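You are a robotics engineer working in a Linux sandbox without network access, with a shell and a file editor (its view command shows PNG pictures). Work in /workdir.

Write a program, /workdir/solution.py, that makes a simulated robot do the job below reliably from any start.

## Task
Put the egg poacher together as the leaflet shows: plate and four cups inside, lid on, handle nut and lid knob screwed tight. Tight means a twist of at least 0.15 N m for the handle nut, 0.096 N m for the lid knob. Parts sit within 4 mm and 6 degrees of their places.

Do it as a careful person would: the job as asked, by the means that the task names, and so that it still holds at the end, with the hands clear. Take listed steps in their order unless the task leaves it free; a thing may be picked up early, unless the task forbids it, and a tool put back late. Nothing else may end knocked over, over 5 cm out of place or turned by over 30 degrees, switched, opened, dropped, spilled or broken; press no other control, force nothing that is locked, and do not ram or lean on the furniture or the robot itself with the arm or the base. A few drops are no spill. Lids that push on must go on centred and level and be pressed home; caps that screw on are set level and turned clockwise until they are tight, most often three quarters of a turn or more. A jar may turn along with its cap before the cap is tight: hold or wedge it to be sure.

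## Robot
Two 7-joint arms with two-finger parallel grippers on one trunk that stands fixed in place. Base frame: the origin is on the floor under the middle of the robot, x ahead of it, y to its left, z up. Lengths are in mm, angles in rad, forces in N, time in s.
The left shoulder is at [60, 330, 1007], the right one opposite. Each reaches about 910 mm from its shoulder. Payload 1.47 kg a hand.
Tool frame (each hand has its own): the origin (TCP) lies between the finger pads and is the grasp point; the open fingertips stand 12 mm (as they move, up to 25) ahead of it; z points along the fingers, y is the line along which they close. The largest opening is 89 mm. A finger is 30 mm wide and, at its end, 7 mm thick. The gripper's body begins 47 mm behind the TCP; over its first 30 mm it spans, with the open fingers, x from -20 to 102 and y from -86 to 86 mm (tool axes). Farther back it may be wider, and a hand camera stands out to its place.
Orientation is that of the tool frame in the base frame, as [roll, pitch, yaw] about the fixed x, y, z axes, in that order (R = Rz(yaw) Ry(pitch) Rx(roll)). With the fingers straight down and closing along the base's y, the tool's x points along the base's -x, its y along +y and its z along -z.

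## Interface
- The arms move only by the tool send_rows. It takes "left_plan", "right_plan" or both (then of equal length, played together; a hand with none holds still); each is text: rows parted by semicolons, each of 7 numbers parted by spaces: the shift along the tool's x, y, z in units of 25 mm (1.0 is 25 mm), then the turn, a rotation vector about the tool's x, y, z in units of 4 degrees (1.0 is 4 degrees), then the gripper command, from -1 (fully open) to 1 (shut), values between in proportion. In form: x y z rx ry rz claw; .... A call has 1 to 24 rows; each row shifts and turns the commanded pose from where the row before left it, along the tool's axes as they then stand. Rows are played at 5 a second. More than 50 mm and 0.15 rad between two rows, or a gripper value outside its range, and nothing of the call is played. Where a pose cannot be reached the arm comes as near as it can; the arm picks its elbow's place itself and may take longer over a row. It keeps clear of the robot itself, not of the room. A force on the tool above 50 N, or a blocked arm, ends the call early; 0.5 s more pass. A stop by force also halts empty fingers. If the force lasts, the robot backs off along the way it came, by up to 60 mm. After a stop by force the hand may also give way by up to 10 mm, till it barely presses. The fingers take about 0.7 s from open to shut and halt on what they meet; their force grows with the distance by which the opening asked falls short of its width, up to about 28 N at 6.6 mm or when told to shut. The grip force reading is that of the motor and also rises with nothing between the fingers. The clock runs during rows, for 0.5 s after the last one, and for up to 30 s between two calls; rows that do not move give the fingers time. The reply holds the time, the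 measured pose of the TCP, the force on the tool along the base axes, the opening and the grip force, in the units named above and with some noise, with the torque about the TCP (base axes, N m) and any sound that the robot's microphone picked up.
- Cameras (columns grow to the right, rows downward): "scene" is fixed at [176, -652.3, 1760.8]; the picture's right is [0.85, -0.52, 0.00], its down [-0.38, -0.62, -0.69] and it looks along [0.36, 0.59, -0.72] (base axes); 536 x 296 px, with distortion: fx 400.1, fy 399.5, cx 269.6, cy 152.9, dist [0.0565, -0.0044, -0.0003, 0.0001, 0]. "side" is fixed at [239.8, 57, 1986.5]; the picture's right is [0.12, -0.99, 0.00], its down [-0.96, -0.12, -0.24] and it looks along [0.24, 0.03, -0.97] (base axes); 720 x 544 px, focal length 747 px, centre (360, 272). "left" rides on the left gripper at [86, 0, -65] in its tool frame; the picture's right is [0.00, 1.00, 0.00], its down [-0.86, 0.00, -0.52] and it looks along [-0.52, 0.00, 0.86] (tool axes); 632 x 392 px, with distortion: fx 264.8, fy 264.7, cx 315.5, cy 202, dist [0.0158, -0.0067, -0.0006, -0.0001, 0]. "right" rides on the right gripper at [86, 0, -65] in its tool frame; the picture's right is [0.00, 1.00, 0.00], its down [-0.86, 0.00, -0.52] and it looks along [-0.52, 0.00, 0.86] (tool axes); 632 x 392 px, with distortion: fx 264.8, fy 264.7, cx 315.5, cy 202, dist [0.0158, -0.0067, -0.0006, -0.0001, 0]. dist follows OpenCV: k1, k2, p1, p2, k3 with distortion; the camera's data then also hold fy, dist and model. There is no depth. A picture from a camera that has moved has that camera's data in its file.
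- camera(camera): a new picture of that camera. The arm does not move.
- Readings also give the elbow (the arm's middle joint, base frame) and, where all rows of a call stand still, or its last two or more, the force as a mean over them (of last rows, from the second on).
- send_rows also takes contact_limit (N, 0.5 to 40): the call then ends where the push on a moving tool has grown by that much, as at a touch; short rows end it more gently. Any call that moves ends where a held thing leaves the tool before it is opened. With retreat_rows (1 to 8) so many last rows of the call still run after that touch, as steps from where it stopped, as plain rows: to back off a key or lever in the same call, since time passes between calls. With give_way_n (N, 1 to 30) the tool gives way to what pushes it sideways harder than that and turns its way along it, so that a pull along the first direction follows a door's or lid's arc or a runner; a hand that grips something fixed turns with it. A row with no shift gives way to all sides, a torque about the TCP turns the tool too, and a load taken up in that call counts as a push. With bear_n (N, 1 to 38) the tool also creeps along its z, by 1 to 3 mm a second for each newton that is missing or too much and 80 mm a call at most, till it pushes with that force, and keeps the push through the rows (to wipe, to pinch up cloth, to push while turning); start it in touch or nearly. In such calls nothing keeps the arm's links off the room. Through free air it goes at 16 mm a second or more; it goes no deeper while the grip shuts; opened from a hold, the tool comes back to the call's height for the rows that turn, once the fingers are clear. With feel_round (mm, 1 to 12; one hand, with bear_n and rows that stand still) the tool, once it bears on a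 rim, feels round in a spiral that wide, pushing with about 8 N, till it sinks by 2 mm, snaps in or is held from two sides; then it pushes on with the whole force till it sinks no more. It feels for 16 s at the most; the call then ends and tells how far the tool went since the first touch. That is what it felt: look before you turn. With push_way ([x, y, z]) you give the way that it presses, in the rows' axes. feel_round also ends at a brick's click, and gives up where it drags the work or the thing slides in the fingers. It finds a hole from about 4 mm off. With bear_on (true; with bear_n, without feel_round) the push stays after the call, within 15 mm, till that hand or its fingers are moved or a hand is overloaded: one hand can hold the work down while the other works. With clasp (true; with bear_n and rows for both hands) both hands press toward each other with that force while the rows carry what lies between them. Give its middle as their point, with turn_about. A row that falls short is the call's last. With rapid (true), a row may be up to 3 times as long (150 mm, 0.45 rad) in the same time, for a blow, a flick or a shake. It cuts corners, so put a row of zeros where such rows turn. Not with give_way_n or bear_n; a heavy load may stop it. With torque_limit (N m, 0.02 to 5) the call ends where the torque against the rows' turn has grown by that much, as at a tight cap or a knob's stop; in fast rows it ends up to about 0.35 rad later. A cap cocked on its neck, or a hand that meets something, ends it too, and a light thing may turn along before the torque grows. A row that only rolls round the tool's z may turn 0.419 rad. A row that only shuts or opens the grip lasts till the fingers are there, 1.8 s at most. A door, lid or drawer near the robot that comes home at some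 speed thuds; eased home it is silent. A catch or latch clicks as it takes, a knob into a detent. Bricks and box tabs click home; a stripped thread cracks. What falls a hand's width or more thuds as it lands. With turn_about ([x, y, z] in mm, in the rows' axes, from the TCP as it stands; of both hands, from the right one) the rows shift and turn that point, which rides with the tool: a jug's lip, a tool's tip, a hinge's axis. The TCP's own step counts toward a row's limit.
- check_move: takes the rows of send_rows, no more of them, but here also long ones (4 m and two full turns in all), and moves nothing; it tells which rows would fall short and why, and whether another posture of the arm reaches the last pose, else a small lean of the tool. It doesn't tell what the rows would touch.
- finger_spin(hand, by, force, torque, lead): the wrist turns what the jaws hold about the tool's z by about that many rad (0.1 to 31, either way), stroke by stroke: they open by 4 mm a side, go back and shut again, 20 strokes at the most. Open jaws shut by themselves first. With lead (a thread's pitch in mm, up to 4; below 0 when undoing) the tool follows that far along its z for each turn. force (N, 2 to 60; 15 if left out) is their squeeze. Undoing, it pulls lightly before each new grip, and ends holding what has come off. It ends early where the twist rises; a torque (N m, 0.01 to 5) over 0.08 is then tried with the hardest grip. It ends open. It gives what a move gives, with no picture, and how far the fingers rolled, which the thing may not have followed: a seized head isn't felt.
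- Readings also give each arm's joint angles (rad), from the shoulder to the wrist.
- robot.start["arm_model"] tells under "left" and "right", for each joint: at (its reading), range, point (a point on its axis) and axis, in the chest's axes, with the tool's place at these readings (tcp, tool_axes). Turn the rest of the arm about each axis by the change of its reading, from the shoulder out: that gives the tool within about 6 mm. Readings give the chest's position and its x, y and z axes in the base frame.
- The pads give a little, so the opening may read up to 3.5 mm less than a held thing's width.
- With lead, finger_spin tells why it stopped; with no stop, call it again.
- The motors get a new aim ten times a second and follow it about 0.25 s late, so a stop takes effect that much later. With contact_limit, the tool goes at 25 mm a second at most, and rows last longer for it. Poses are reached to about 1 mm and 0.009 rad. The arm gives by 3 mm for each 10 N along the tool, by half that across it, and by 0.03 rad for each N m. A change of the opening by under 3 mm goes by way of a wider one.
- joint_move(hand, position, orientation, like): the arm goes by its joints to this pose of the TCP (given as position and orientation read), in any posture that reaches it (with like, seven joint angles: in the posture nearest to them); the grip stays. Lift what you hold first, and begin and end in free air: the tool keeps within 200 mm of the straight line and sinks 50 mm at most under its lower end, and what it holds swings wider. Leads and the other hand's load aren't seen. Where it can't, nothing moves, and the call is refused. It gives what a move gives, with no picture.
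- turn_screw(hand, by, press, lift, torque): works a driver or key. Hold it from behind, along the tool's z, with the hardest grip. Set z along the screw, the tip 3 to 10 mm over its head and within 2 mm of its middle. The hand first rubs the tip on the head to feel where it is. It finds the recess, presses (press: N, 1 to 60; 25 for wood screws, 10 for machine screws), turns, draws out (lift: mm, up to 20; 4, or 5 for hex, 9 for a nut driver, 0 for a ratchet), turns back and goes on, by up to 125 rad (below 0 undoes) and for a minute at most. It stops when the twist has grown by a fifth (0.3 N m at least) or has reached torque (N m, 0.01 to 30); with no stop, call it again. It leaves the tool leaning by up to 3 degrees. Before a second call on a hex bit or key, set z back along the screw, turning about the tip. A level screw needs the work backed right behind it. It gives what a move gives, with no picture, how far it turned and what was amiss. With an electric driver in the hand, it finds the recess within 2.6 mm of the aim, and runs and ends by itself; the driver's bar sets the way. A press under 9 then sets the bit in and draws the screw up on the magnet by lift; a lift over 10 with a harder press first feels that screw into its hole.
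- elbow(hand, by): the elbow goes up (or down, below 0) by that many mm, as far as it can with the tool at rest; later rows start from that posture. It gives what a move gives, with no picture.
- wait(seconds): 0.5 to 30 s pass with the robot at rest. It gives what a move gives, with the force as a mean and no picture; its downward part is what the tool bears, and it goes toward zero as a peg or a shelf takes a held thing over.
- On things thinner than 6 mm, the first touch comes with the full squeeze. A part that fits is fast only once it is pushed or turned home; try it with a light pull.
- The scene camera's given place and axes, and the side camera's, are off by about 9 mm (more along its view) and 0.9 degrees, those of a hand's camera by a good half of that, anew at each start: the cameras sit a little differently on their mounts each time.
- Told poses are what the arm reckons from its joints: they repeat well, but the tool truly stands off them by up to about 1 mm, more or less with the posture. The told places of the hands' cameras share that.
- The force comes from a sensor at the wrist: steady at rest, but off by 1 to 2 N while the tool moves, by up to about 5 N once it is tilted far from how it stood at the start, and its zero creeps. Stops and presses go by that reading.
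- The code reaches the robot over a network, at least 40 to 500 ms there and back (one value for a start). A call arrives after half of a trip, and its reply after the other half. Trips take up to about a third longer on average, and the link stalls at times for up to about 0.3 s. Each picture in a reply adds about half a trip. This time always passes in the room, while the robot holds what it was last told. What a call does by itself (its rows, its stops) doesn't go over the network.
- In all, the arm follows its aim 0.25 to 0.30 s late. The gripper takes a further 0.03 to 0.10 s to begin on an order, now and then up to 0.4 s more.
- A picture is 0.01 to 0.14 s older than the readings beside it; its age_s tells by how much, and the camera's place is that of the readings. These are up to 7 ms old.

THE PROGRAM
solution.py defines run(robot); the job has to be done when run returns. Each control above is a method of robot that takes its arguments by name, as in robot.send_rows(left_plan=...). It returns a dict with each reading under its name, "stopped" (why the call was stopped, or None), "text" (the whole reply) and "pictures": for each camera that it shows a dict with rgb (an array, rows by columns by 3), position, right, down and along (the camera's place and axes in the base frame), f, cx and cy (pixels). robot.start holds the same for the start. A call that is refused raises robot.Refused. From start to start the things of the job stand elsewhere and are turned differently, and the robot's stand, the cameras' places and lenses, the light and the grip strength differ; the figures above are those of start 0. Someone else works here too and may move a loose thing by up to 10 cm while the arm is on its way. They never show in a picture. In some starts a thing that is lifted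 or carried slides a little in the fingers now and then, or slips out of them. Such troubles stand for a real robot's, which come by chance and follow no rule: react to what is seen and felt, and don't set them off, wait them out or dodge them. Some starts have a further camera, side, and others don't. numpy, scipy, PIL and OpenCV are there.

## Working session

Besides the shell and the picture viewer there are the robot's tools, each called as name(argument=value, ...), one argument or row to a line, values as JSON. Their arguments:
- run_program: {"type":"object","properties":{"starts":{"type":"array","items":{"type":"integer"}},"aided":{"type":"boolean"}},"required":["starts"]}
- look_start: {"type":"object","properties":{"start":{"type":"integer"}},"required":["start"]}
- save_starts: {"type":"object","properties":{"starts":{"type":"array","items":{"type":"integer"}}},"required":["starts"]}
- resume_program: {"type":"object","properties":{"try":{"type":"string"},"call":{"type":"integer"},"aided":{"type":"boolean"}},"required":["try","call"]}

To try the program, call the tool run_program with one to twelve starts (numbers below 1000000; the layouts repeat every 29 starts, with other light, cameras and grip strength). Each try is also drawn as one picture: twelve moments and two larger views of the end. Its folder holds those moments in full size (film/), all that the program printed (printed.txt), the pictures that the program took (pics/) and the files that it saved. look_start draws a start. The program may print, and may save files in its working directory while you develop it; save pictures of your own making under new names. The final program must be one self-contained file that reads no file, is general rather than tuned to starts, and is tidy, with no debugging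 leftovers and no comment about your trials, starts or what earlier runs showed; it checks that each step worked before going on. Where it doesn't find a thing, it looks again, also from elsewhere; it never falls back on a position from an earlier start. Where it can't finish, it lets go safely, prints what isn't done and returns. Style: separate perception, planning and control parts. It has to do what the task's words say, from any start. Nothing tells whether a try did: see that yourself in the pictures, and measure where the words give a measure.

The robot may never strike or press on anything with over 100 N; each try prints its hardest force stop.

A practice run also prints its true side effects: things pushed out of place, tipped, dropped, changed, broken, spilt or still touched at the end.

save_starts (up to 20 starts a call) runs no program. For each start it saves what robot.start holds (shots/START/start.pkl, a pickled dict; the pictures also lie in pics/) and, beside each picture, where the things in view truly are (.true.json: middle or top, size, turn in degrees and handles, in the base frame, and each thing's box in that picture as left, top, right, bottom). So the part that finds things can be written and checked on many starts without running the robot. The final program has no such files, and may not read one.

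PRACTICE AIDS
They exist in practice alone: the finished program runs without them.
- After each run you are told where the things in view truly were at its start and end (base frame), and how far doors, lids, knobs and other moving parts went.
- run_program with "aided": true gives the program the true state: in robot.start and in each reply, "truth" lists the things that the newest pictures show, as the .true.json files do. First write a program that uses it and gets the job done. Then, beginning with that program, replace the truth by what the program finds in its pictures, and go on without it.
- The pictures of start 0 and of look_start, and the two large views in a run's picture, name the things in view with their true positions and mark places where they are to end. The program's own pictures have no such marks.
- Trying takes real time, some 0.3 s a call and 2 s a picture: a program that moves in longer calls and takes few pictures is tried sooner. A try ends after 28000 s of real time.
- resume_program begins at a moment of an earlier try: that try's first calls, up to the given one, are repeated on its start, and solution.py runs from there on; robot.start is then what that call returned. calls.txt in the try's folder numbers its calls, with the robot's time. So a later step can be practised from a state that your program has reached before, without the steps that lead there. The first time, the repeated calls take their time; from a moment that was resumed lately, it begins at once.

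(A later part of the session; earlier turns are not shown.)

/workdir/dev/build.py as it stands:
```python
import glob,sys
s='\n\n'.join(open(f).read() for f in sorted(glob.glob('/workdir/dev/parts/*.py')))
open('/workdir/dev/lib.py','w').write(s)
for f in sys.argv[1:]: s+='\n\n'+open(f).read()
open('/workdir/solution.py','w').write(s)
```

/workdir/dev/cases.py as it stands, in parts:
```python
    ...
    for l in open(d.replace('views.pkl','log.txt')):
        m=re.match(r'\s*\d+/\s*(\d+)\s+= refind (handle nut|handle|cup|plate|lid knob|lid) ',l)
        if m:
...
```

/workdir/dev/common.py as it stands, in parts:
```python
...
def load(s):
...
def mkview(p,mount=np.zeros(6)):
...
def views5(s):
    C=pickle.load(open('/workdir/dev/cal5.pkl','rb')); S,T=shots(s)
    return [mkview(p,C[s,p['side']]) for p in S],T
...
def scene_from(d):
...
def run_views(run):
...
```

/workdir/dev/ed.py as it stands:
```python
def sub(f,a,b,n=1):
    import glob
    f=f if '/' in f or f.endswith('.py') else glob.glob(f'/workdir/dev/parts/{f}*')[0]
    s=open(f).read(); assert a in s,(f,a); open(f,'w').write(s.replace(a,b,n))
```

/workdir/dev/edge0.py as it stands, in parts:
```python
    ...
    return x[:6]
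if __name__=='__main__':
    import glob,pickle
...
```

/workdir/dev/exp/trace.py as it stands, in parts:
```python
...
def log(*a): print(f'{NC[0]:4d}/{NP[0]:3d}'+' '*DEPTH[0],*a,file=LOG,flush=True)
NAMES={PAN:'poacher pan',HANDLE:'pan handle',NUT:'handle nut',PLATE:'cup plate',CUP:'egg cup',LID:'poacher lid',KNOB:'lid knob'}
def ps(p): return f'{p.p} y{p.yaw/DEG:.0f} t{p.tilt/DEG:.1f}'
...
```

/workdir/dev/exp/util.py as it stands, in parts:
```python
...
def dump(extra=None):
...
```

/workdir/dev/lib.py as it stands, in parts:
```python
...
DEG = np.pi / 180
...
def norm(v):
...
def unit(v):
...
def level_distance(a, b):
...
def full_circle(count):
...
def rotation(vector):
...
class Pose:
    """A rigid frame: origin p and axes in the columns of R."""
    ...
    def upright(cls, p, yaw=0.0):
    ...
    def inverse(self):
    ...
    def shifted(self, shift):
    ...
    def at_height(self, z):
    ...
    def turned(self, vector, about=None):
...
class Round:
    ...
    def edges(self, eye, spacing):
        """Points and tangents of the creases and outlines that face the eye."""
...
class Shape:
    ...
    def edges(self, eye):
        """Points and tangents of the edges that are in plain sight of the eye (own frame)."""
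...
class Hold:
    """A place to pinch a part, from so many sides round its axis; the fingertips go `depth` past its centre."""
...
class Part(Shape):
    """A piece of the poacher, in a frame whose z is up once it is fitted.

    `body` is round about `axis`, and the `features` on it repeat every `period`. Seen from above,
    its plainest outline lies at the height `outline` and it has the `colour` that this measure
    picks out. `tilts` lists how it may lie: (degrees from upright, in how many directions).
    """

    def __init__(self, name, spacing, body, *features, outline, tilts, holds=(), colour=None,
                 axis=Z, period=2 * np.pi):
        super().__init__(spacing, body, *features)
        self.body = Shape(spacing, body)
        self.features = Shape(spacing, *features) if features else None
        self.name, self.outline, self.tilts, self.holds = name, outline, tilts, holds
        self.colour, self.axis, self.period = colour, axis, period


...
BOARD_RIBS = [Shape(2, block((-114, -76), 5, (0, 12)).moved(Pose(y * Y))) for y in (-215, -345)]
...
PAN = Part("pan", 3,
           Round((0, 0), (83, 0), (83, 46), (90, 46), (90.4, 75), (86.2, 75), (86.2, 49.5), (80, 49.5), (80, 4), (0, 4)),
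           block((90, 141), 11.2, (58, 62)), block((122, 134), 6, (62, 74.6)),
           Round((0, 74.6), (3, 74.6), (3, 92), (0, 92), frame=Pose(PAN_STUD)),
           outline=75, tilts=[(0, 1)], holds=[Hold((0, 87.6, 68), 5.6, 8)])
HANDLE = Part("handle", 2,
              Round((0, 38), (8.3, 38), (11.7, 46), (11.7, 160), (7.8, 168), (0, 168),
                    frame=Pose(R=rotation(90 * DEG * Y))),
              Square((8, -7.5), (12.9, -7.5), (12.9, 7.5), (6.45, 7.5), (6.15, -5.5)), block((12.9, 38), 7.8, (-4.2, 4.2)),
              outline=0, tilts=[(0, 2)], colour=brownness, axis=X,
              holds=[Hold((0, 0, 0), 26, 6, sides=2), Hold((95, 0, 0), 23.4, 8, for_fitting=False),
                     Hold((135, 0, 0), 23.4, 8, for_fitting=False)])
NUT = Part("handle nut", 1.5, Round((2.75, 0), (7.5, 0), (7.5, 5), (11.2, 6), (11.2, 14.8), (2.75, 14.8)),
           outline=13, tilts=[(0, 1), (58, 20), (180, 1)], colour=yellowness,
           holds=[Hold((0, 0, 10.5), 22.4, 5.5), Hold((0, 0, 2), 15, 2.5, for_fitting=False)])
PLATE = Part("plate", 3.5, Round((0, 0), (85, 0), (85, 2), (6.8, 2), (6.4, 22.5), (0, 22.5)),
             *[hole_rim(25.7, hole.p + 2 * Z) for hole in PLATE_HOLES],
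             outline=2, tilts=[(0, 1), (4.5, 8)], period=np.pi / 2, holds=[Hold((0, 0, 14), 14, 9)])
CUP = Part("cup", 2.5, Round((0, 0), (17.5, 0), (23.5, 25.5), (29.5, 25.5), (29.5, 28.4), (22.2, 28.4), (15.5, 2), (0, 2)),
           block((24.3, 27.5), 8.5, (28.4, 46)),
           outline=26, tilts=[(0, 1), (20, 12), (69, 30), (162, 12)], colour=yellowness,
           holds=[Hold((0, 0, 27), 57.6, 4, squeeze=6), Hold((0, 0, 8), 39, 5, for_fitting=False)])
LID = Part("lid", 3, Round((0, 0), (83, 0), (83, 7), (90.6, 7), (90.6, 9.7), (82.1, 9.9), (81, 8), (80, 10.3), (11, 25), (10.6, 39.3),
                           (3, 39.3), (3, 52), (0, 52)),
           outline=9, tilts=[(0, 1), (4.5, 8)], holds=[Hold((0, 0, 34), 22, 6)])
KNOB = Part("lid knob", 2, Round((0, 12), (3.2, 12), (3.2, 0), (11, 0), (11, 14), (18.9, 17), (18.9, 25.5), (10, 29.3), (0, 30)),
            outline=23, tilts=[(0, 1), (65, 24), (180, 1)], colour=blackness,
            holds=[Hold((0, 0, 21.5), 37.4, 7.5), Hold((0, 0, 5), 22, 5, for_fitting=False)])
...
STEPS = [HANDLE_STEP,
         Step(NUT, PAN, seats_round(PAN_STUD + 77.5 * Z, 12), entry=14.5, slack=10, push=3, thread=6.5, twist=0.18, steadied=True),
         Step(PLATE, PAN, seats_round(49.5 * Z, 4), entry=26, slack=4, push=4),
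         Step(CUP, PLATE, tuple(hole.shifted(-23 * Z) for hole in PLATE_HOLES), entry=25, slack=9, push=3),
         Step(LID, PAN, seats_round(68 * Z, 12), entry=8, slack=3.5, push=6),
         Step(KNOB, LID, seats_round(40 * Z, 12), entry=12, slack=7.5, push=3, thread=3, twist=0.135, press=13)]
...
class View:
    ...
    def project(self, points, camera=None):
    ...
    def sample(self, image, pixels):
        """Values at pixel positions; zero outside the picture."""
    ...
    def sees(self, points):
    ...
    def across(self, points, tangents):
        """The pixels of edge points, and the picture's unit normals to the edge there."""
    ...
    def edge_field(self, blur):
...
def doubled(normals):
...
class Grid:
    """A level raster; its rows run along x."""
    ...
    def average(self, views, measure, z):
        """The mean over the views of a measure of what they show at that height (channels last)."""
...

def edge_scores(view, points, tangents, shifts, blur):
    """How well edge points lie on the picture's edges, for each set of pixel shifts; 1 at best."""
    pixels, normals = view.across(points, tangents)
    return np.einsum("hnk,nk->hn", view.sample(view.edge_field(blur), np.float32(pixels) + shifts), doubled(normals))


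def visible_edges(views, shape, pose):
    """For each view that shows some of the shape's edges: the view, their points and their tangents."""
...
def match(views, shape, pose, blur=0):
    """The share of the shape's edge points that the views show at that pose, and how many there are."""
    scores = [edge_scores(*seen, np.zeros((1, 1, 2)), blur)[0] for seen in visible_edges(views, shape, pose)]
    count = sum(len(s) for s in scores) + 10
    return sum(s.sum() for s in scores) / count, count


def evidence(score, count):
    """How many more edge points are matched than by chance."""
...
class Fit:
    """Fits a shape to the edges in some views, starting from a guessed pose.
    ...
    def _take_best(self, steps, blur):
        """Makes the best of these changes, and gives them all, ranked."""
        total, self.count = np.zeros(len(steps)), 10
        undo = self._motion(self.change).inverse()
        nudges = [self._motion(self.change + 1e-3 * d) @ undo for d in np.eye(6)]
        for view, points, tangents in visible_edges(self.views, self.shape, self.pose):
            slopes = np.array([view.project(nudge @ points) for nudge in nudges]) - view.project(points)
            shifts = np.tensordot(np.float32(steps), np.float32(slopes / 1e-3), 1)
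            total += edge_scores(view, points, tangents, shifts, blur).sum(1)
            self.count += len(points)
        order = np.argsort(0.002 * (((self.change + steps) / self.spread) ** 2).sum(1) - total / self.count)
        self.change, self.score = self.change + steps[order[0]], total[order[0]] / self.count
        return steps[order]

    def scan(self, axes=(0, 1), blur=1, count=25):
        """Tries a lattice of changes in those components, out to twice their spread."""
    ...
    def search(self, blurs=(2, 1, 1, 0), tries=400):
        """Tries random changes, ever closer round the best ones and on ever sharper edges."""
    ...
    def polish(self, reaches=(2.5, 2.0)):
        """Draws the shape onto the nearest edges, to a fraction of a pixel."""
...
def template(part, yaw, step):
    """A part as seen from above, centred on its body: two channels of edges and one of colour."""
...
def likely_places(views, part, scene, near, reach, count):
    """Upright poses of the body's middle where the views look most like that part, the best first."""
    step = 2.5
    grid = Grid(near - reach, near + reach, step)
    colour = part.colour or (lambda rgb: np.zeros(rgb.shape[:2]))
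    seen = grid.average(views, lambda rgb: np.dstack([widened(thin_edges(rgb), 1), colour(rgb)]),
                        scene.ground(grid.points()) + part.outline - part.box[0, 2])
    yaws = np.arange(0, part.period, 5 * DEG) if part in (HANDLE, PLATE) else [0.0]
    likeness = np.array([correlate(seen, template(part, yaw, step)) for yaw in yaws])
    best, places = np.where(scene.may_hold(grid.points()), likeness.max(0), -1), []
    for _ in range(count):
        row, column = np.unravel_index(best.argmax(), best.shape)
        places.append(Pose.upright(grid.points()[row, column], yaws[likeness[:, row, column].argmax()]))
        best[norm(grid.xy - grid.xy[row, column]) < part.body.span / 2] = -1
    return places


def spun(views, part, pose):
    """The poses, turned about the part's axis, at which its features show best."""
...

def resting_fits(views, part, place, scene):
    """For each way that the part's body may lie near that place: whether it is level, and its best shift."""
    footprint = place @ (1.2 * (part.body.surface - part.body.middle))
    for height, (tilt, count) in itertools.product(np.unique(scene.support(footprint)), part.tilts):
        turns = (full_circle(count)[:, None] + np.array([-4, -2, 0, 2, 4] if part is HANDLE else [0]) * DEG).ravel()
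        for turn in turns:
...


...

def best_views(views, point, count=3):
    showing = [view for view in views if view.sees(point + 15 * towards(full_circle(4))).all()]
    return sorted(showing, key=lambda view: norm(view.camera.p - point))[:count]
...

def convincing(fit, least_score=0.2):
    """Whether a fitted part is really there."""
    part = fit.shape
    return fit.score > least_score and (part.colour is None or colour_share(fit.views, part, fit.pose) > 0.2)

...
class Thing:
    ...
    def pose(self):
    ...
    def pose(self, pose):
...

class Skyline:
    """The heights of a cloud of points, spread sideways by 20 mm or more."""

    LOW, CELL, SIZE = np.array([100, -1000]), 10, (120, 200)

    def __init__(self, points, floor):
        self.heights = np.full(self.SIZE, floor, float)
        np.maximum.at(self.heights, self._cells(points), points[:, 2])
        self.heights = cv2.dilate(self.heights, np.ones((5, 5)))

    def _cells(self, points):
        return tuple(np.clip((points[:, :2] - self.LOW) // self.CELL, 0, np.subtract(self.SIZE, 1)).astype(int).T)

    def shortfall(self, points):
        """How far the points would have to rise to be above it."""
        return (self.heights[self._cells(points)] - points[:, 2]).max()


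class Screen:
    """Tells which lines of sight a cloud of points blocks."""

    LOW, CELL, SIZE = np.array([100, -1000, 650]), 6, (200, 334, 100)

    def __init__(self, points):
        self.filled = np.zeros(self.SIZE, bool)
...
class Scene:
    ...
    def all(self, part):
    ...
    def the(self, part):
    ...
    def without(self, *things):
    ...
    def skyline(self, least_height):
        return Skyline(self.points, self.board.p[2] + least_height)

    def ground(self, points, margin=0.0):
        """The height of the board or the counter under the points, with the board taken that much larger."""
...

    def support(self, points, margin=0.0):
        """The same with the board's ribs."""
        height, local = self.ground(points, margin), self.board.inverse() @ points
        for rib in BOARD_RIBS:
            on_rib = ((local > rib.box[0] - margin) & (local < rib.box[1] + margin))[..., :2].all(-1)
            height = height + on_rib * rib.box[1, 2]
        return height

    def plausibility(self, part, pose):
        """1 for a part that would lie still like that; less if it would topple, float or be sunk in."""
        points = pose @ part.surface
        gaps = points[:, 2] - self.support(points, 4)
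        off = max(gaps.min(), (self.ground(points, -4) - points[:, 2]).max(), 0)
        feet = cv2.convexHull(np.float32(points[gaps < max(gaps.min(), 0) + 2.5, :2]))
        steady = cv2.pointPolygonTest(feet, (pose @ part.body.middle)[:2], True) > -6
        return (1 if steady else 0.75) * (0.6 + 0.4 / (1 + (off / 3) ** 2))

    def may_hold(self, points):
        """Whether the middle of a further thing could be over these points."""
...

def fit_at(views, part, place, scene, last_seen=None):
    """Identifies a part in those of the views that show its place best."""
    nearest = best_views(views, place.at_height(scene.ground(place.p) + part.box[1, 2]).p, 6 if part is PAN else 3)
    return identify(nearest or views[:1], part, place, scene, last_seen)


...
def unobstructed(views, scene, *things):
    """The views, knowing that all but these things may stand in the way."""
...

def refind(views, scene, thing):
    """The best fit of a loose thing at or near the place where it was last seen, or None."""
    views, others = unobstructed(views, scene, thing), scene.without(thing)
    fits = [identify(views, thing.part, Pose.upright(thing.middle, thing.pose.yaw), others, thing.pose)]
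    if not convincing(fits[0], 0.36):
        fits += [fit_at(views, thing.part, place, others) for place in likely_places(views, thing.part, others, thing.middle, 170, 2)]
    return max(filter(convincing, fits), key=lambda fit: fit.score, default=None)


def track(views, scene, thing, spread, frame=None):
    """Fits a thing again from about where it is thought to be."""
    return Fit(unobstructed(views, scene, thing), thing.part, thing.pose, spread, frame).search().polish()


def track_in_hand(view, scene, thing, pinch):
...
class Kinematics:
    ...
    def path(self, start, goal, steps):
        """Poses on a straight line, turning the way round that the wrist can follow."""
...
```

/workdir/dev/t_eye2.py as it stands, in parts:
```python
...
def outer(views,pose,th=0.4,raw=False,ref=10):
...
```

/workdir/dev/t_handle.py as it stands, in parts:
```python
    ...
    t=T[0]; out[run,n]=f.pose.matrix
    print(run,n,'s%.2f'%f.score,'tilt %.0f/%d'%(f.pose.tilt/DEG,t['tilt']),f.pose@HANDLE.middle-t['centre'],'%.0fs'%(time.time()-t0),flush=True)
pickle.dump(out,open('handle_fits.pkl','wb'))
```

View /tmp/a.png

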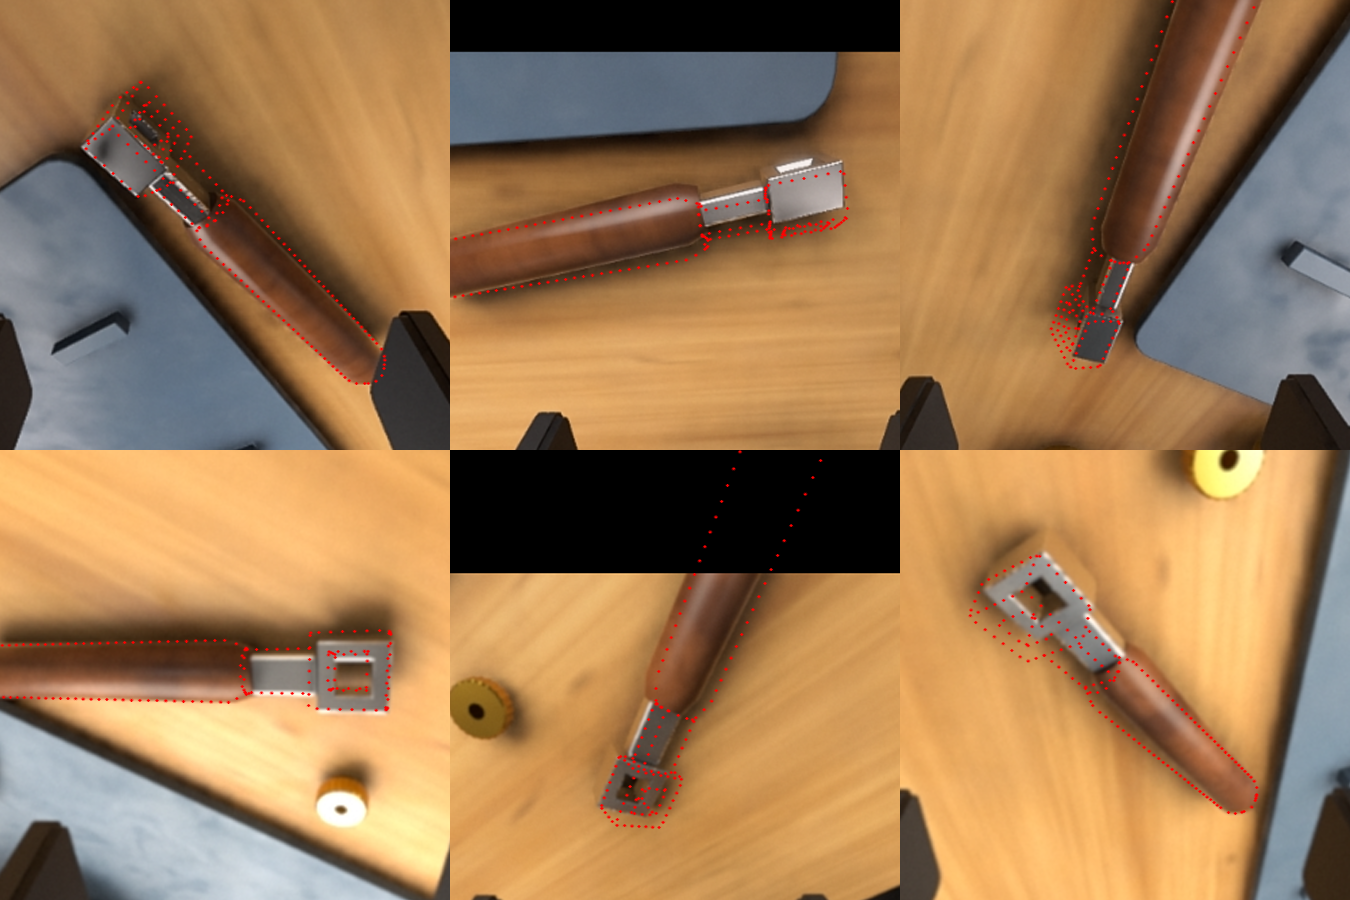

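```bash
cd /workdir/dev; export OMP_NUM_THREADS=1 OPENBLAS_NUM_THREADS=1; rm -rf parts_old; cp -r parts parts_old; cat > /tmp/a.py <<'E'
import sys,re; sys.path.insert(0,'/workdir/dev')
from lib import *; from common import *
def hs(views,part,pose,r):
    S=[]
    for view,pts,tan in visible_edges(views,part,pose):
        s=edge_scores(view,pts,tan,np.zeros((1,1,2)),0)[0]; S+=list(s[norm(pts-pose@part.holds[0].centre)<r])
    return sum(S)/(len(S)+1e-9),len(S)
C=pickle.load(open('/workdir/dev/cases.pkl','rb'))
for (run,n,name),P in C.items():
    if name not in('plate','lid'): continue
    vs=[rv(p) for p in P]; sc=scene_from(P[-1]['state']); part=PLATE if name=='plate' else LID
    f=refind(vs,sc,sc.the(part)); print(run[9:],name,'%.2f hold %.2f/%d'%(f.score,*hs(f.views,part,f.pose,22)),end='; ')
print()
for run in ('022_start49','022_start31','022_start33','021_start7','021_start16'):
    V=run_views(run); ns=[int(re.match(r'\s*\d+/\s*(\d+)',l)[1]) for l in open(f'/workdir/runs/{run}/log.txt') if '= _check' in l]
    for label,n,step in (('plate absent',ns[1],STEPS[2]),('plate there',ns[2],STEPS[2]),('lid absent',ns[6],STEPS[4]),('lid there',ns[7],STEPS[4])):
        sc=scene_from(V[n]['state']); th=sc.the(step.part); vs=unobstructed([rv(V[n-k]) for k in range(3)],sc,th)
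        f=Fit(vs,step.part,sc.the(PAN).pose@step.seats[0],(2,2,3,2,2,2)).search().polish()
        print(run[9:],label,'%.2f hold %.2f/%d'%(f.score,*hs(f.views,step.part,f.pose,22)),end='; ')
    print()
E
python3 /tmp/a.py
```

```text
9 plate 0.57 hold 0.23/91; 9 lid 0.48 hold 0.40/209; 31 plate 0.52 hold 0.39/91; 31 lid 0.50 hold 0.42/209; 33 plate 0.64 hold 0.55/91; 33 lid 0.44 hold 0.40/209; 34 plate 0.62 hold 0.63/91; 34 lid 0.48 hold 0.43/209; 42 plate 0.55 hold 0.38/91; 42 lid 0.44 hold 0.31/209; 43 plate 0.61 hold 0.10/92; 43 lid 0.53 hold 0.38/208; 48 plate 0.57 hold 0.40/92; 48 lid 0.50 hold 0.33/209; 49 plate 0.67 hold 0.57/92; 49 lid 0.45 hold 0.38/209; 51 plate 0.64 hold 0.54/91; 51 lid 0.47 hold 0.39/209; 57 plate 0.57 hold 0.19/92; 57 lid 0.46 hold 0.37/209; 
49 plate absent 0.15 hold 0.06/61; 49 plate there 0.60 hold 0.58/93; 49 lid absent 0.25 hold 0.00/164; 49 lid there 0.39 hold 0.34/207; 
31 plate absent 0.10 hold -0.03/73; 31 plate there 0.43 hold 0.37/93; 31 lid absent 0.24 hold 0.02/206; 31 lid there 0.43 hold 0.32/207; 
33 plate absent 0.08 hold -0.06/73; 33 plate there 0.53 hold 0.56/93; 33 lid absent 0.28 hold 0.02/165; 33 lid there 0.39 hold 0.31/206; Traceback (most recent call last):
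  File "/tmp/a.py", line 16, in <module>
    for label,n,step in (('plate absent',ns[1],STEPS[2]),('plate there',ns[2],STEPS[2]),('lid absent',ns[6],STEPS[4]),('lid there',ns[7],STEPS[4])):
                                         ~~^^^
IndexError: list index out of range
```

```bash
cd /workdir/dev; export OMP_NUM_THREADS=1 OPENBLAS_NUM_THREADS=1; cat > /tmp/e.py <<'E'
import sys; sys.path.insert(0,'/workdir/dev')
from ed import sub
import re
sub('04','''    picks out. `tilts` lists how it may lie: (degrees from upright, in how many directions).
''','''    picks out. `tilts` lists how it may lie: (degrees from upright, in how many directions). The
    edges within `telltale` of its first hold are those that nothing else has.
''')
sub('04','axis=Z, period=2 * np.pi):','axis=Z, period=2 * np.pi, telltale=np.inf):')
sub('04','self.colour, self.axis, self.period = colour, axis, period','self.colour, self.axis, self.period, self.telltale = colour, axis, period, telltale')
sub('05','colour=brownness, axis=X,','colour=brownness, axis=X, telltale=36,')
sub('05','period=np.pi / 2, holds','period=np.pi / 2, telltale=78, holds')
sub('05','tilts=[(0, 1), (4.5, 8)], holds=[Hold((0, 0, 34)','tilts=[(0, 1), (4.5, 8)], telltale=22, holds=[Hold((0, 0, 34)')
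s=open('/workdir/dev/parts/12_find.py').read()
a,b=s.index('def resting_fits'),s.index('def best_views')
s=s[:a]+'''def ways_up(part, tilts, yaw=0.0):
    """Poses with the body's middle at the origin, at each of the tilts in each of its directions."""
    return [Pose.upright(0 * X, yaw + turn) @ Pose(R=rotation(tilt * DEG * Y)) @ Pose(-part.body.middle)
            for tilt, count in tilts for turn in full_circle(count)]


def resting_poses(views, part, place, scene):
    """The likeliest ways for the part's body to lie on the counter near that place, and all level ones."""
    footprint, fits = place @ (1.2 * (part.body.surface - part.body.middle)), []
    for height, pose in itertools.product(np.unique(scene.ground_with_ribs(footprint)), ways_up(part, part.tilts, place.yaw)):
        start = pose.shifted(place.at_height(height - (pose @ part.body.surface)[:, 2].min()).p)
        fit = Fit(views, part.body, start, (8, 8, 0, 0, 0, 2.5))
        fits.append(fit.scan((0, 1, 5), count=17) if part is HANDLE else fit.scan())
    fits.sort(key=lambda fit: -fit.evidence)
    return [fit.pose for rank, fit in enumerate(fits) if rank < 4 or stands_level(part, fit.pose)]


def perched_poses(views, part, near, scene):
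    """The likeliest ways for the part's body to lie on or against other things near that point."""
    relief, found = scene.relief(), []
    spots = Grid(near - 130, near + 130, min(part.body.span / 8, 5)).points().reshape(-1, 3)
    spots = spots[cKDTree(scene.points[:, :2]).query(spots[:, :2])[0] < part.span / 2]
    step, steepest = (18, 180) if part.body.span < 100 else (7, 49)
    tilts = ([(tilt, 60) for tilt in range(-steepest, steepest + 1, step)] if part is HANDLE else
             [(tilt, max(1, round(360 / step * np.sin(tilt * DEG)))) for tilt in range(0, steepest + 1, step)])
    for pose in ways_up(part, tilts) if len(spots) else []:
        bulk = pose @ thinned(part.surface, 150) * (0.9, 0.9, 1)
        places = spots + np.outer((relief.under(spots[:, None] + bulk) - bulk[:, 2]).max(1), Z)
        if part.colour:
            body = places[:, None] + 0.8 * (pose @ thinned(part.body.surface, 12))
            shade = sum(part.colour(view.sample(view.rgb, view.project(body))).sum(1) for view in views)
            places = places[np.argsort(-shade)[:len(places) // 4 + 1]]
        total, count = np.zeros(len(places)), 30
        for view in views:
            points, tangents = part.body.edges(pose.shifted(near).inverse() @ view.camera.p)
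            pixels = view.project(places[:, None] + pose @ points)
            normals = view.across(near + pose @ points, tangents @ pose.R.T)[1]
            total, count = total + edge_scores(view, pixels, normals, 2).sum(1), count + len(points)
        found += [(total[i] / count, pose.shifted(places[i])) for i in distinct_best(total, places, 3, 25)]
    found.sort(key=lambda entry: -entry[0])
    fits = [Fit(views, part.body, pose, (3, 3, 4, step / 2, step / 2, step / 2)).search((3, 2, 2, 1, 1, 0))
            for _, pose in itertools.islice((entry for entry in found if not scene.has(part, entry[1])), 40)]
    return [fit.pose for fit in sorted(fits, key=lambda fit: -fit.evidence * scene.plausibility(part, fit.pose))[:4]]


def thinned(points, count):
    return points[np.random.default_rng(0).permutation(len(points))[:count]]


def distinct_best(scores, points, count, apart):
    """The indices of the best scores whose points are that far apart."""
    scores = scores.copy()
    for _ in range(count):
        best = scores.argmax()
        scores[level_distance(points, points[best]) < apart] = -np.inf
        yield best


def stands_level(part, pose):
    return abs(pose.R[2] @ part.axis) > 1 - 1e-9


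def close_fits(views, part, guess):
    """Fits of the whole part, from a guess at how its body lies."""
    sway = min(5.0, 250 / part.body.span)
    spread = np.array([1.2, 1.2, 0.3, 0, 0, sway] if stands_level(part, guess) else [1.5, 1.5, 2, sway, sway, sway])
    pose = Fit(views, part.body, guess, spread).search().polish().pose
    if part is HANDLE:
        return [handle_fit(views, pose)]
    return [Fit(views, part, turned, np.r_[spread[:3], np.maximum(spread[3:] / 2, 4 * abs(turned.R @ part.axis))],
                Pose(pose @ part.body.middle)).search((1, 1, 0)).polish() for turned in spun(views, part, pose)]


def handle_fit(views, rough):
    """Fits the handle from its steel eye outwards, as that shows more exactly than its wooden grip."""
    eyes = [Fit(views, HANDLE.features, rough @ Pose(R=rotation(roll * X)), (3, 4, 4, 5, 1.5, 1.5), rough).scan((0, 1, 2), count=13)
            for roll in full_circle(12) / 2]
    eyes = [fit.search().polish() for fit in sorted(eyes, key=lambda fit: -fit.evidence)[:4]]
    pose = max(eyes, key=lambda fit: fit.evidence).pose
    if chamfer_on_top(views, pose):
        pose = pose @ Pose(R=rotation(np.pi * X))
    return Fit(views, HANDLE, pose, (0.2, 0.2, 0.2, 0.7, 2, 2), pose).search((1, 1, 0)).polish()


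def chamfer_on_top(views, pose):
    """Whether the handle is the other way up: its faces differ only in the chamfer that widens its hole below."""
    votes, strip = 0.0, Grid((6, -5), (9.75, 5), 0.25)
    for view, face in itertools.product(views, (1, -1)):
        facing = face * pose.z @ unit(view.camera.p - pose.p)
        points = pose @ np.array([strip.points(7.5 * face) @ rotation(Z * angle) for angle in full_circle(4)])
        if facing > 0.35 and view.sees(points[:, 0, 0]).all():
            steps = norm(np.diff(np.sqrt(view.sample(view.rgb, view.project(points)) + 10), axis=1).mean(2)) + 1e-6
            half_widths = steps @ strip.xy[1:, 0, 0] / steps.sum(1)
            votes += face * facing ** 2 * np.clip(half_widths.mean() - 7.55, -0.3, 0.3)
    return votes > 0


def identify(views, part, guesses, scene):
    """The best fit of a part, from guesses at how its body lies."""
    fits = [(fit, 1.12 if stands_level(part, guess) else 1) for guess in guesses for fit in close_fits(views, part, guess)]
    merits = [weight * evidence(telling_score(fit), fit.count) * scene.plausibility(part, fit.pose) for fit, weight in fits]
    return fits[np.argmax(merits)][0]


'''+s[b:]
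open('/workdir/dev/parts/12_find.py','w').write(s)
sub('12','''    best, places = np.where(scene.may_hold(grid.points()), likeness.max(0), -1), []
    for _ in range(count):
        row, column = np.unravel_index(best.argmax(), best.shape)
        places.append(Pose.upright(grid.points()[row, column], yaws[likeness[:, row, column].argmax()]))
        best[norm(grid.xy - grid.xy[row, column]) < part.body.span / 2] = -1
    return places
''','''    points = grid.points().reshape(-1, 3)
    best = distinct_best(np.where(scene.may_hold(points), likeness.max(0), -1), points, count, part.body.span / 2)
    return [Pose.upright(points[i], yaws[likeness[:, i].argmax()]) for i in best]
''')
sub('12','template(part, yaw, step)) for yaw','template(part, yaw, step)).ravel() for yaw')
sub('12','''def convincing(fit, least_score=0.2):
    """Whether a fitted part is really there."""
    part = fit.shape
    return fit.score > least_score and''','''def telling_score(fit):
    """The score of a fitted part, marked down if its telltale edges fall short of the others."""
    centre, scores = fit.pose @ fit.shape.holds[0].centre, [np.full(20, fit.score)]
    for view, points, tangents in visible_edges(fit.views, fit.shape, fit.pose):
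        scores.append(edge_scores(view, *view.across(points, tangents))[norm(points - centre) < fit.shape.telltale])
    return min(fit.score, 1.4 * np.concatenate(scores).mean())


def convincing(fit, least_score=0.2):
    """Whether a fitted part is really there."""
    part = fit.shape
    return telling_score(fit) > least_score and''')
sub('11','''def edge_scores(view, points, tangents, shifts, blur):
    """How well edge points lie on the picture's edges, for each set of pixel shifts; 1 at best."""
    pixels, normals = view.across(points, tangents)
    return np.einsum("hnk,nk->hn", view.sample(view.edge_field(blur), np.float32(pixels) + shifts), doubled(normals))
''','''def edge_scores(view, pixels, normals, blur=0):
    """How well the picture shows edges with those normals at one or more sets of pixels; 1 at best."""
    return np.einsum("...nk,nk->...n", view.sample(view.edge_field(blur), pixels), doubled(normals))
''')
sub('11','''[edge_scores(*seen, np.zeros((1, 1, 2)), blur)[0] for seen in visible_edges(views, shape, pose)]''','''[edge_scores(view, *view.across(*edges), blur) for view, *edges in visible_edges(views, shape, pose)]''')
sub('11','''            slopes = np.array([view.project(nudge @ points) for nudge in nudges]) - view.project(points)
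''','''            pixels, normals = view.across(points, tangents)
            slopes = np.array([view.project(nudge @ points) for nudge in nudges]) - pixels
''')
sub('11','edge_scores(view, points, tangents, shifts, blur).sum(1)','edge_scores(view, np.float32(pixels) + shifts, normals, blur).sum(1)')
s=open('/workdir/dev/parts/15_scene.py').read()
a,b=s.index('class Skyline'),s.index('class Screen')
s=s[:a]+'''class Skyline:
    """The heights of a cloud of points over a floor, spread sideways by so many mm."""

    LOW, CELL = np.array([100, -1000]), 3
    GRID = Grid(LOW, (1300, 1000), CELL)

    def __init__(self, points, floor, spread):
        self.heights = np.full(self.GRID.xy.shape[:2], floor, np.float32)
        np.maximum.at(self.heights, self._cells(points), points[:, 2])
        self.heights = cv2.erode(cv2.dilate(self.heights, None, iterations=spread // self.CELL + 1), None)

    def _cells(self, points):
        return tuple(np.clip((points[..., k] - self.LOW[k]) / self.CELL + 0.5, 0, self.heights.shape[k] - 1).astype(int)
                     for k in (0, 1))

    def under(self, points):
        return self.heights[self._cells(points)]

    def shortfall(self, points):
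        """How far the points would have to rise to be above it."""
        return (self.under(points) - points[:, 2]).max()


'''+s[b:]
open('/workdir/dev/parts/15_scene.py','w').write(s)
sub('15','''self.board.p[2] + least_height)
''','''self.board.p[2] + least_height, 24)

    def relief(self, spread=0):
        """All that a thing could come to lie on."""
        return Skyline(self.points, self.ground(Skyline.GRID.points()), spread)
''')
sub('15','''    def support(self, points, margin=0.0):
        """The same with the board's ribs."""
        height, local = self.ground(points, margin), self.board.inverse() @ points
        for rib in BOARD_RIBS:
            on_rib = ((local > rib.box[0] - margin) & (local < rib.box[1] + margin))[..., :2].all(-1)
            height = height + on_rib * rib.box[1, 2]
        return height
''','''    def ground_with_ribs(self, points):
        local = self.board.inverse() @ points
        return self.ground(points) + sum(((local > rib.box[0]) & (local < rib.box[1]))[..., :2].all(-1) * rib.box[1, 2]
                                         for rib in BOARD_RIBS)

    def has(self, part, pose):
        """Whether such a part is already known to be there."""
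        return any(norm(thing.middle - pose @ part.body.middle) < 10 for thing in self.all(part))
''')
sub('15','''        gaps = points[:, 2] - self.support(points, 4)
''','''        gaps = points[:, 2] - self.relief(3).under(points)
''')
sub('15','''        return (1 if steady else 0.75) *''','''        return 0 if self.has(part, pose) else (1 if steady else 0.75) *''')
sub('16','''def fit_at(views, part, place, scene, last_seen=None):''','''def fit_at(views, part, place, scene):''')
sub('16','''    nearest = best_views(views, place.at_height(scene.ground(place.p) + part.box[1, 2]).p, 6 if part is PAN else 3)
    return identify(nearest or views[:1], part, place, scene, last_seen)
''','''    views = best_views(views, place.at_height(scene.ground(place.p) + part.box[1, 2]).p, 6 if part is PAN else 3) or views[:1]
    return identify(views, part, resting_poses(views, part, place, scene), scene)
''')
s=open('/workdir/dev/parts/16_track.py').read()
a,b=s.index('def refind(views'),s.index('def track(views')
s=s[:a]+'''def refind(views, scene, thing):
    """The best fit of a loose thing at or near the place where it was last seen, or None."""
    views, others, part = unobstructed(views, scene, thing), scene.without(thing), thing.part
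    guesses = [thing.pose] + resting_poses(views, part, Pose.upright(thing.middle, thing.pose.yaw), others)
    fits = [identify(views, part, guesses, others)]
    if not convincing(fits[0], 0.36):
        fits += [fit_at(views, part, place, others) for place in likely_places(views, part, others, thing.middle, 170, 2)]
    if not any(convincing(fit, 0.33) for fit in fits):
        fits += [identify(views, part, [thing.pose] + perched_poses(views, part, thing.middle, others), others)]
    fits = [fit for fit in fits if convincing(fit) and not others.has(part, fit.pose)]
    return max(fits, key=telling_score, default=None)


'''+s[b:]
open('/workdir/dev/parts/16_track.py','w').write(s)
E
python3 /tmp/e.py; python3 build.py exp/trace.py; cat > t_refind.py <<'E'
"""t_refind.py k/n [filter...]: refind on recorded close-ups; prints only the doubtful ones"""
import sys,time
from lib import *; from common import *
NAMES={PAN:'poacher pan',HANDLE:'pan handle',NUT:'handle nut',PLATE:'cup plate',CUP:'egg cup',LID:'poacher lid',KNOB:'lid knob'}
np.set_printoptions(precision=1)
def subject(P,name):
    sc=scene_from(P[-1]['state']); vs=[rv(p) for p in P]
    return vs,sc,min((t for t in sc.things if t.part.name==name and t.host is None),key=lambda t:sum(norm(v.project(t.middle)-v.centre) for v in vs))
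if __name__=='__main__':
    C=pickle.load(open('cases.pkl','rb')); k,n=map(int,sys.argv[1].split('/')); F=sys.argv[2:]; seen={}; keys=[]
    for key in C:
        seen[key[0],key[2]]=seen.get((key[0],key[2]),0)+1
        if any(f in '%s/%d %s'%key for f in F) if F else seen[key[0],key[2]]<(4 if key[2]=='handle' else 99): keys.append(key)
    good=[]
    for key in keys[k::n]:
        P=C[key]; vs,sc,th=subject(P,key[2]); t0=time.time(); f=refind(vs,sc,th); dt=time.time()-t0
        T=[t for t in P[-1]['truth'] or [] if t['name']==NAMES[th.part]]
        if f is None or not T: print(*key,f and ps(f.pose),'truth',[(t['centre'],t['tilt']) for t in T],'%.0fs'%dt,flush=True); continue
        m=f.pose@th.part.middle; t=min(T,key=lambda t:norm(m-t['centre'])); e=m-t['centre']; ts=telling_score(f)
        if F or norm(e)>3.6 or abs(f.pose.tilt/DEG-t['tilt'])>3 or ts<0.33: print(*key,'s%.2f/%.2f'%(f.score,ts),'tilt %.0f/%d'%(f.pose.tilt/DEG,t['tilt']),e,'%.0fs'%dt,flush=True)
        else: good.append(dt)
    print(len(good),'good, %.1fs'%np.mean(good or [0]))
E
python3 t_refind.py 0/2 "start51/21 " "start1/55 " "start1/77 " "start1/125 " "start43/26 " "start43/42 " "start48/21 " "start1/103 " & python3 t_refind.py 1/2 "start51/21 " "start1/55 " "start1/77 " "start1/125 " "start43/26 " "start43/42 " "start48/21 " "start1/103 "; wait
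```

```text
017_start1 77 handle s0.50/0.50 tilt 18/17 [-0.6  0.5  0.7] 4s
017_start1 55 handle s0.47/0.47 tilt 17/17 [0.  0.2 0.7] 6s
017_start1 125 handle s0.46/0.46 tilt 19/17 [ 2.1 -0.3 -0.6] 5s
017_start1 103 handle s0.45/0.45 tilt 19/17 [-0.1  0.4  1.1] 5s
022_start43 42 handle s0.41/0.41 tilt 14/17 [ 0.5  0.8 -0.2] 5s
022_start43 26 handle s0.43/0.43 tilt 161/20 [-0.5  0.2 -0.3] 8s
022_start51 21 handle s0.37/0.37 tilt 92/90 [-0.3  0.6 -0.4] 5s
0 good, 0.0s
022_start48 21 handle s0.44/0.44 tilt 90/90 [ 0.4  0.1 -0.2] 5s
0 good, 0.0s
```

```bash
cd /workdir/dev; export OMP_NUM_THREADS=1 OPENBLAS_NUM_THREADS=1; cat > t_eye2.py <<'E'
from lib import *; from common import *; import os
E=pickle.load(open('eyes.pkl','rb'))
D=[(name,[mkview(p,p['mount']) for p in P],PM(m),t) for name,P,m,t in E]
D=[d for d in D if abs(d[3]-90)<20 or min(abs(d[2].tilt/DEG-d[3]),abs(180-d[2].tilt/DEG-d[3]))<8]
if not os.path.exists('eyes2.pkl'): pickle.dump([handle_fit(V,p).pose.matrix for n,V,p,t in D],open('eyes2.pkl','wb'))
D=[(n,V,PM(m),t) for (n,V,p,t),m in zip(D,pickle.load(open('eyes2.pkl','rb')))]
def per(views,pose,lo=6,hi=9.75,red=np.mean,raw=False,p=1):
    strip=Grid((lo,-5),(hi,5),0.25)
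    for view, face in itertools.product(views, (1, -1)):
        facing = face * pose.z @ unit(view.camera.p - pose.p)
        points = pose @ np.array([strip.points(7.5 * face) @ rotation(Z * angle) for angle in full_circle(4)])
        if facing > 0.35 and view.sees(points[:, 0, 0]).all():
            steps = norm(red(np.diff(np.sqrt(view.sample(np.float32(view.raw) if raw else view.rgb, view.project(points)) + 10), axis=1),2))**p + 1e-6
            yield face*facing, steps @ strip.xy[1:, 0, 0] / steps.sum(1), steps.sum(1)
for n,V,p,t in D:
    if n in('43/26','51/21','48/21','o19'): print(n,t,'%.0f'%(p.tilt/DEG),[(round(f,2),h) for f,h,_ in per(V,p)])
def mean(L): return np.average([h.mean() for f,h,w in L],weights=[f*f for f,h,w in L]) if L else 0
def med(L): return np.median([(h[:2]+h[2:])/2 for f,h,w in L]) if L else 0
def wm(L): return np.average([h for f,h,w in L],weights=[f*f*np.sqrt(w) for f,h,w in L]) if L else 0
for kw in (dict(),dict(red=np.median),dict(raw=True,red=np.median),dict(raw=True,red=np.median,lo=5.75,hi=9.25),dict(red=np.median,lo=5.5,hi=9.25)):
  L=[(list(per(V,p,**kw)),t) for n,V,p,t in D if abs(t-90)>20]
  for f in (mean,med,wm):
    R=[(f(l),t) for l,t in L]
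    a=np.array(sorted(r[0] for r in R if r[1]<90 and r[0])); b=np.array(sorted(r[0] for r in R if r[1]>90 and r[0]))
    print({k:getattr(v,'__name__',v) for k,v in kw.items()},f.__name__,'top %.2f+-%.2f'%(a.mean(),a.std()),a[-3:],'under %.2f+-%.2f'%(b.mean(),b.std()),b[:3],'sep %.1f'%((b.mean()-a.mean())/(a.std()+b.std())))
E
python3 t_eye2.py
```

```text
Shell command timed out.
Tool interaction exceeded 880.0 seconds.
```

```bash

```

```text
(no output)
```

```bash
free -m; ps aux --sort=-rss | head -4 | cut -c1-150; ls -la /workdir/dev/*.pkl | cut -c25-; cat /sys/fs/cgroup/memory.max
```

```text
               total        used        free      shared  buff/cache   available
Mem:            3984         251        3831          13          51        3732
Swap:              0           0           0
USER       PID %CPU %MEM    VSZ   RSS TTY      STAT START   TIME COMMAND
root         1  0.3  0.3  67716 13048 ?        S<Ll 14:03   1:33 /process_api --firecracker-init --addr 0.0.0.0:2024 --max-ws-buffer-size 32768 --bloc
agent     5821  0.0  0.1   5392  4280 ?        Ss   21:13   0:00 bash /dev/fd/3
       293 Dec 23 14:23 /workdir/dev/cal0.pkl
      1813 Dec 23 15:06 /workdir/dev/cal5.pkl
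 253829165 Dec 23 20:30 /workdir/dev/cases.pkl
 305092812 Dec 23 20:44 /workdir/dev/eyes.pkl
      2295 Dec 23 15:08 /workdir/dev/fit_cup.pkl
      3362 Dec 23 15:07 /workdir/dev/fit_handle.pkl
      3342 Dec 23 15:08 /workdir/dev/fit_knob.pkl
      3372 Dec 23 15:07 /workdir/dev/fit_lid.pkl
      3362 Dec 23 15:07 /workdir/dev/fit_nut.pkl
      3372 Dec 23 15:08 /workdir/dev/fit_pan.pkl
      3352 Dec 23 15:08 /workdir/dev/fit_plate.pkl
     22106 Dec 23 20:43 /workdir/dev/handle_fits.pklcat: /sys/fs/cgroup/memory.max: No such file or directory
```

```bash
cd /workdir/dev; export OMP_NUM_THREADS=1 OPENBLAS_NUM_THREADS=1; ulimit -v 3000000; cat > t_eye2.py <<'E'
from lib import *; from common import *; import os
if not os.path.exists('eyes2.pkl'):
    out=[]; strip=Grid((4,-5),(11,5),0.25)
    for name,P,m,t in pickle.load(open('eyes.pkl','rb')):
        p=PM(m)
        if not(abs(t-90)<20 or min(abs(p.tilt/DEG-t),abs(180-p.tilt/DEG-t))<8): continue
        V=[mkview(p,p['mount']) for p in P]; pose=handle_fit(V,p).pose; L=[]
        for view, face in itertools.product(V, (1, -1)):
            facing = face * pose.z @ unit(view.camera.p - pose.p)
            points = pose @ np.array([strip.points(7.5 * face) @ rotation(Z * angle) for angle in full_circle(4)])
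            if facing > 0.35 and view.sees(points[:, 0, 0]).all(): L.append((face*facing,[view.sample(im,view.project(points)) for im in (view.rgb,np.float32(view.raw))]))
        out.append((name,L,pose.tilt/DEG,t))
    pickle.dump(out,open('eyes2.pkl','wb'))
D=pickle.load(open('eyes2.pkl','rb')); r=np.arange(4,11.01,.25)
def per(L,lo=6,hi=9.75,red=np.mean,raw=False,p=1):
    k=(r>=lo)&(r<=hi)
    for f,c in L:
        steps = norm(red(np.diff(np.sqrt(c[raw][:,k] + 10), axis=1),2))**p + 1e-6
        yield f, steps @ r[k][1:] / steps.sum(1), steps.sum(1)
for n,L,p,t in D:
    if n in('43/26','51/21','48/21','o19'): print(n,t,'%.0f'%p,[(float(round(f,2)),h) for f,h,_ in per(L)])
def mean(L): return np.average([h.mean() for f,h,w in L],weights=[f*f for f,h,w in L]) if L else 0
def med(L): return np.median([(h[:2]+h[2:])/2 for f,h,w in L]) if L else 0
def wm(L): return np.average([h for f,h,w in L],weights=[f*f*np.sqrt(w) for f,h,w in L]) if L else 0
for kw in (dict(),dict(red=np.median),dict(raw=True,red=np.median),dict(raw=True,red=np.median,lo=5.75,hi=9.25),dict(red=np.median,lo=5.5,hi=9.25)):
  L=[(list(per(l,**kw)),t) for n,l,p,t in D if abs(t-90)>20]
  for f in (mean,med,wm):
    R=[(f(l),t) for l,t in L]
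    a=np.array(sorted(r[0] for r in R if r[1]<90 and r[0])); b=np.array(sorted(r[0] for r in R if r[1]>90 and r[0]))
    print(*[getattr(v,'__name__',v) for k,v in kw.items()],f.__name__,'top %.2f+-%.2f'%(a.mean(),a.std()),a[-3:],'under %.2f+-%.2f'%(b.mean(),b.std()),b[:3])
E
timeout 500 python3 t_eye2.py
```

```text
43/26 20 160 [(-0.69, array([6.92, 7.69, 7.36, 6.98])), (-0.91, array([7.71, 7.73, 7.36, 6.95])), (-0.92, array([7.86, 8.08, 8.36, 7.64]))]
48/21 90 90 [(0.55, array([7.18, 7.89, 7.63, 7.3 ]))]
51/21 90 91 [(-0.37, array([7.56, 8.42, 7.03, 8.33]))]
o19 90 92 []
mean top 7.13+-0.13 [7.47 7.51 7.61] under 7.90+-0.11 [7.72 7.85 7.89]
med top 7.13+-0.14 [7.45 7.46 7.47] under 7.90+-0.11 [7.74 7.84 7.87]
wm top 7.13+-0.13 [7.43 7.48 7.65] under 7.90+-0.11 [7.73 7.87 7.88]
median mean top 7.13+-0.13 [7.42 7.44 7.47] under 7.90+-0.11 [7.72 7.85 7.89]
median med top 7.13+-0.14 [7.43 7.45 7.47] under 7.90+-0.11 [7.75 7.84 7.87]
median wm top 7.13+-0.13 [7.44 7.44 7.51] under 7.90+-0.11 [7.73 7.87 7.88]
True median mean top 7.06+-0.12 [7.34 7.34 7.37] under 7.92+-0.13 [7.7  7.86 7.92]
True median med top 7.05+-0.14 [7.34 7.35 7.4 ] under 7.93+-0.12 [7.75 7.87 7.88]
True median wm top 7.06+-0.12 [7.34 7.36 7.4 ] under 7.92+-0.13 [7.7  7.87 7.92]
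True median 5.75 9.25 mean top 6.93+-0.11 [7.15 7.18 7.21] under 7.78+-0.17 [7.53 7.71 7.71]
True median 5.75 9.25 med top 6.93+-0.11 [7.16 7.16 7.28] under 7.80+-0.14 [7.64 7.71 7.74]
True median 5.75 9.25 wm top 6.94+-0.10 [7.16 7.17 7.26] under 7.77+-0.17 [7.51 7.7  7.72]
median 5.5 9.25 mean top 6.88+-0.11 [7.12 7.15 7.21] under 7.66+-0.16 [7.44 7.56 7.61]
median 5.5 9.25 med top 6.88+-0.12 [7.13 7.13 7.25] under 7.67+-0.16 [7.49 7.54 7.58]
median 5.5 9.25 wm top 6.89+-0.11 [7.13 7.13 7.27] under 7.65+-0.16 [7.44 7.54 7.63]
```

```bash
cd /workdir/dev; export OMP_NUM_THREADS=1 OPENBLAS_NUM_THREADS=1; ulimit -v 1900000; cat > /tmp/e.py <<'E'
import sys; sys.path.insert(0,'/workdir/dev')
from ed import sub
sub('12','''            steps = norm(np.diff(np.sqrt(view.sample(view.rgb, view.project(points)) + 10), axis=1).mean(2)) + 1e-6
''','''            shades = np.sqrt(view.sample(view.rgb, view.project(points)) + 10)
            steps = norm(np.median(np.diff(shades, axis=1), 2)) + 1e-6
''')
E
python3 /tmp/e.py; python3 build.py exp/trace.py; (timeout 1500 python3 t_refind.py 0/2 > /tmp/o0 2>&1 &  timeout 1500 python3 t_refind.py 1/2 > /tmp/o1 2>&1 &) ; sleep 540; cat /tmp/o0 /tmp/o1 | cut -c1-200
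```

```text
017_start1 23 handle s0.45/0.45 tilt 151/155 [-0.   0.1  0.4] 3s
017_start2 66 handle nut None truth [([581.0, -62.0, 835.0], 0)] 3s
017_start2 80 handle nut s0.31/0.31 tilt 55/0 [-179.7  -11.3  -84.5] 7s
017_start2 86 handle nut s0.23/0.23 tilt 56/0 [-170.5   -9.8  -84.8] 7s
017_start2 92 handle nut s0.30/0.30 tilt 61/0 [-167.1   -7.7  -83.8] 7s
022_start31 28 handle nut s0.30/0.30 tilt 56/58 [0.3 0.3 0.5] 8s
022_start34 102 handle nut s0.53/0.53 tilt 50/58 [-76.7 -59.5   1.5] 6s
022_start49 21 handle s0.54/0.54 tilt 14/17 [ 0.9 -0.3  1.1] 4s
76 good, 3.4s
017_start18 18 handle s0.44/0.44 tilt 20/17 [-0.   0.4  0.5] 3s
017_start2 47 handle nut s0.36/0.36 tilt 5/0 [0.7 1.1 1.4] 9s
017_start2 69 handle nut None truth [([581.0, -62.0, 835.0], 0)] 2s
017_start2 83 handle nut s0.29/0.29 tilt 57/0 [-166.8   -8.8  -80.2] 8s
017_start2 89 handle nut s0.27/0.27 tilt 59/0 [-166.8   -9.5  -84.1] 8s
017_start2 95 handle nut s0.27/0.27 tilt 56/0 [-170.9   -6.5  -83.6] 7s
022_start33 28 handle nut s0.32/0.32 tilt 57/58 [ 0.8 -0.2 -0.5] 9s
022_start47 21 handle s0.42/0.42 tilt 21/17 [ 1.7 -0.1  0.9] 3s
022_start47 31 handle s0.42/0.42 tilt 21/17 [ 0.3 -0.8  0.7] 3s
75 good, 3.1s
```

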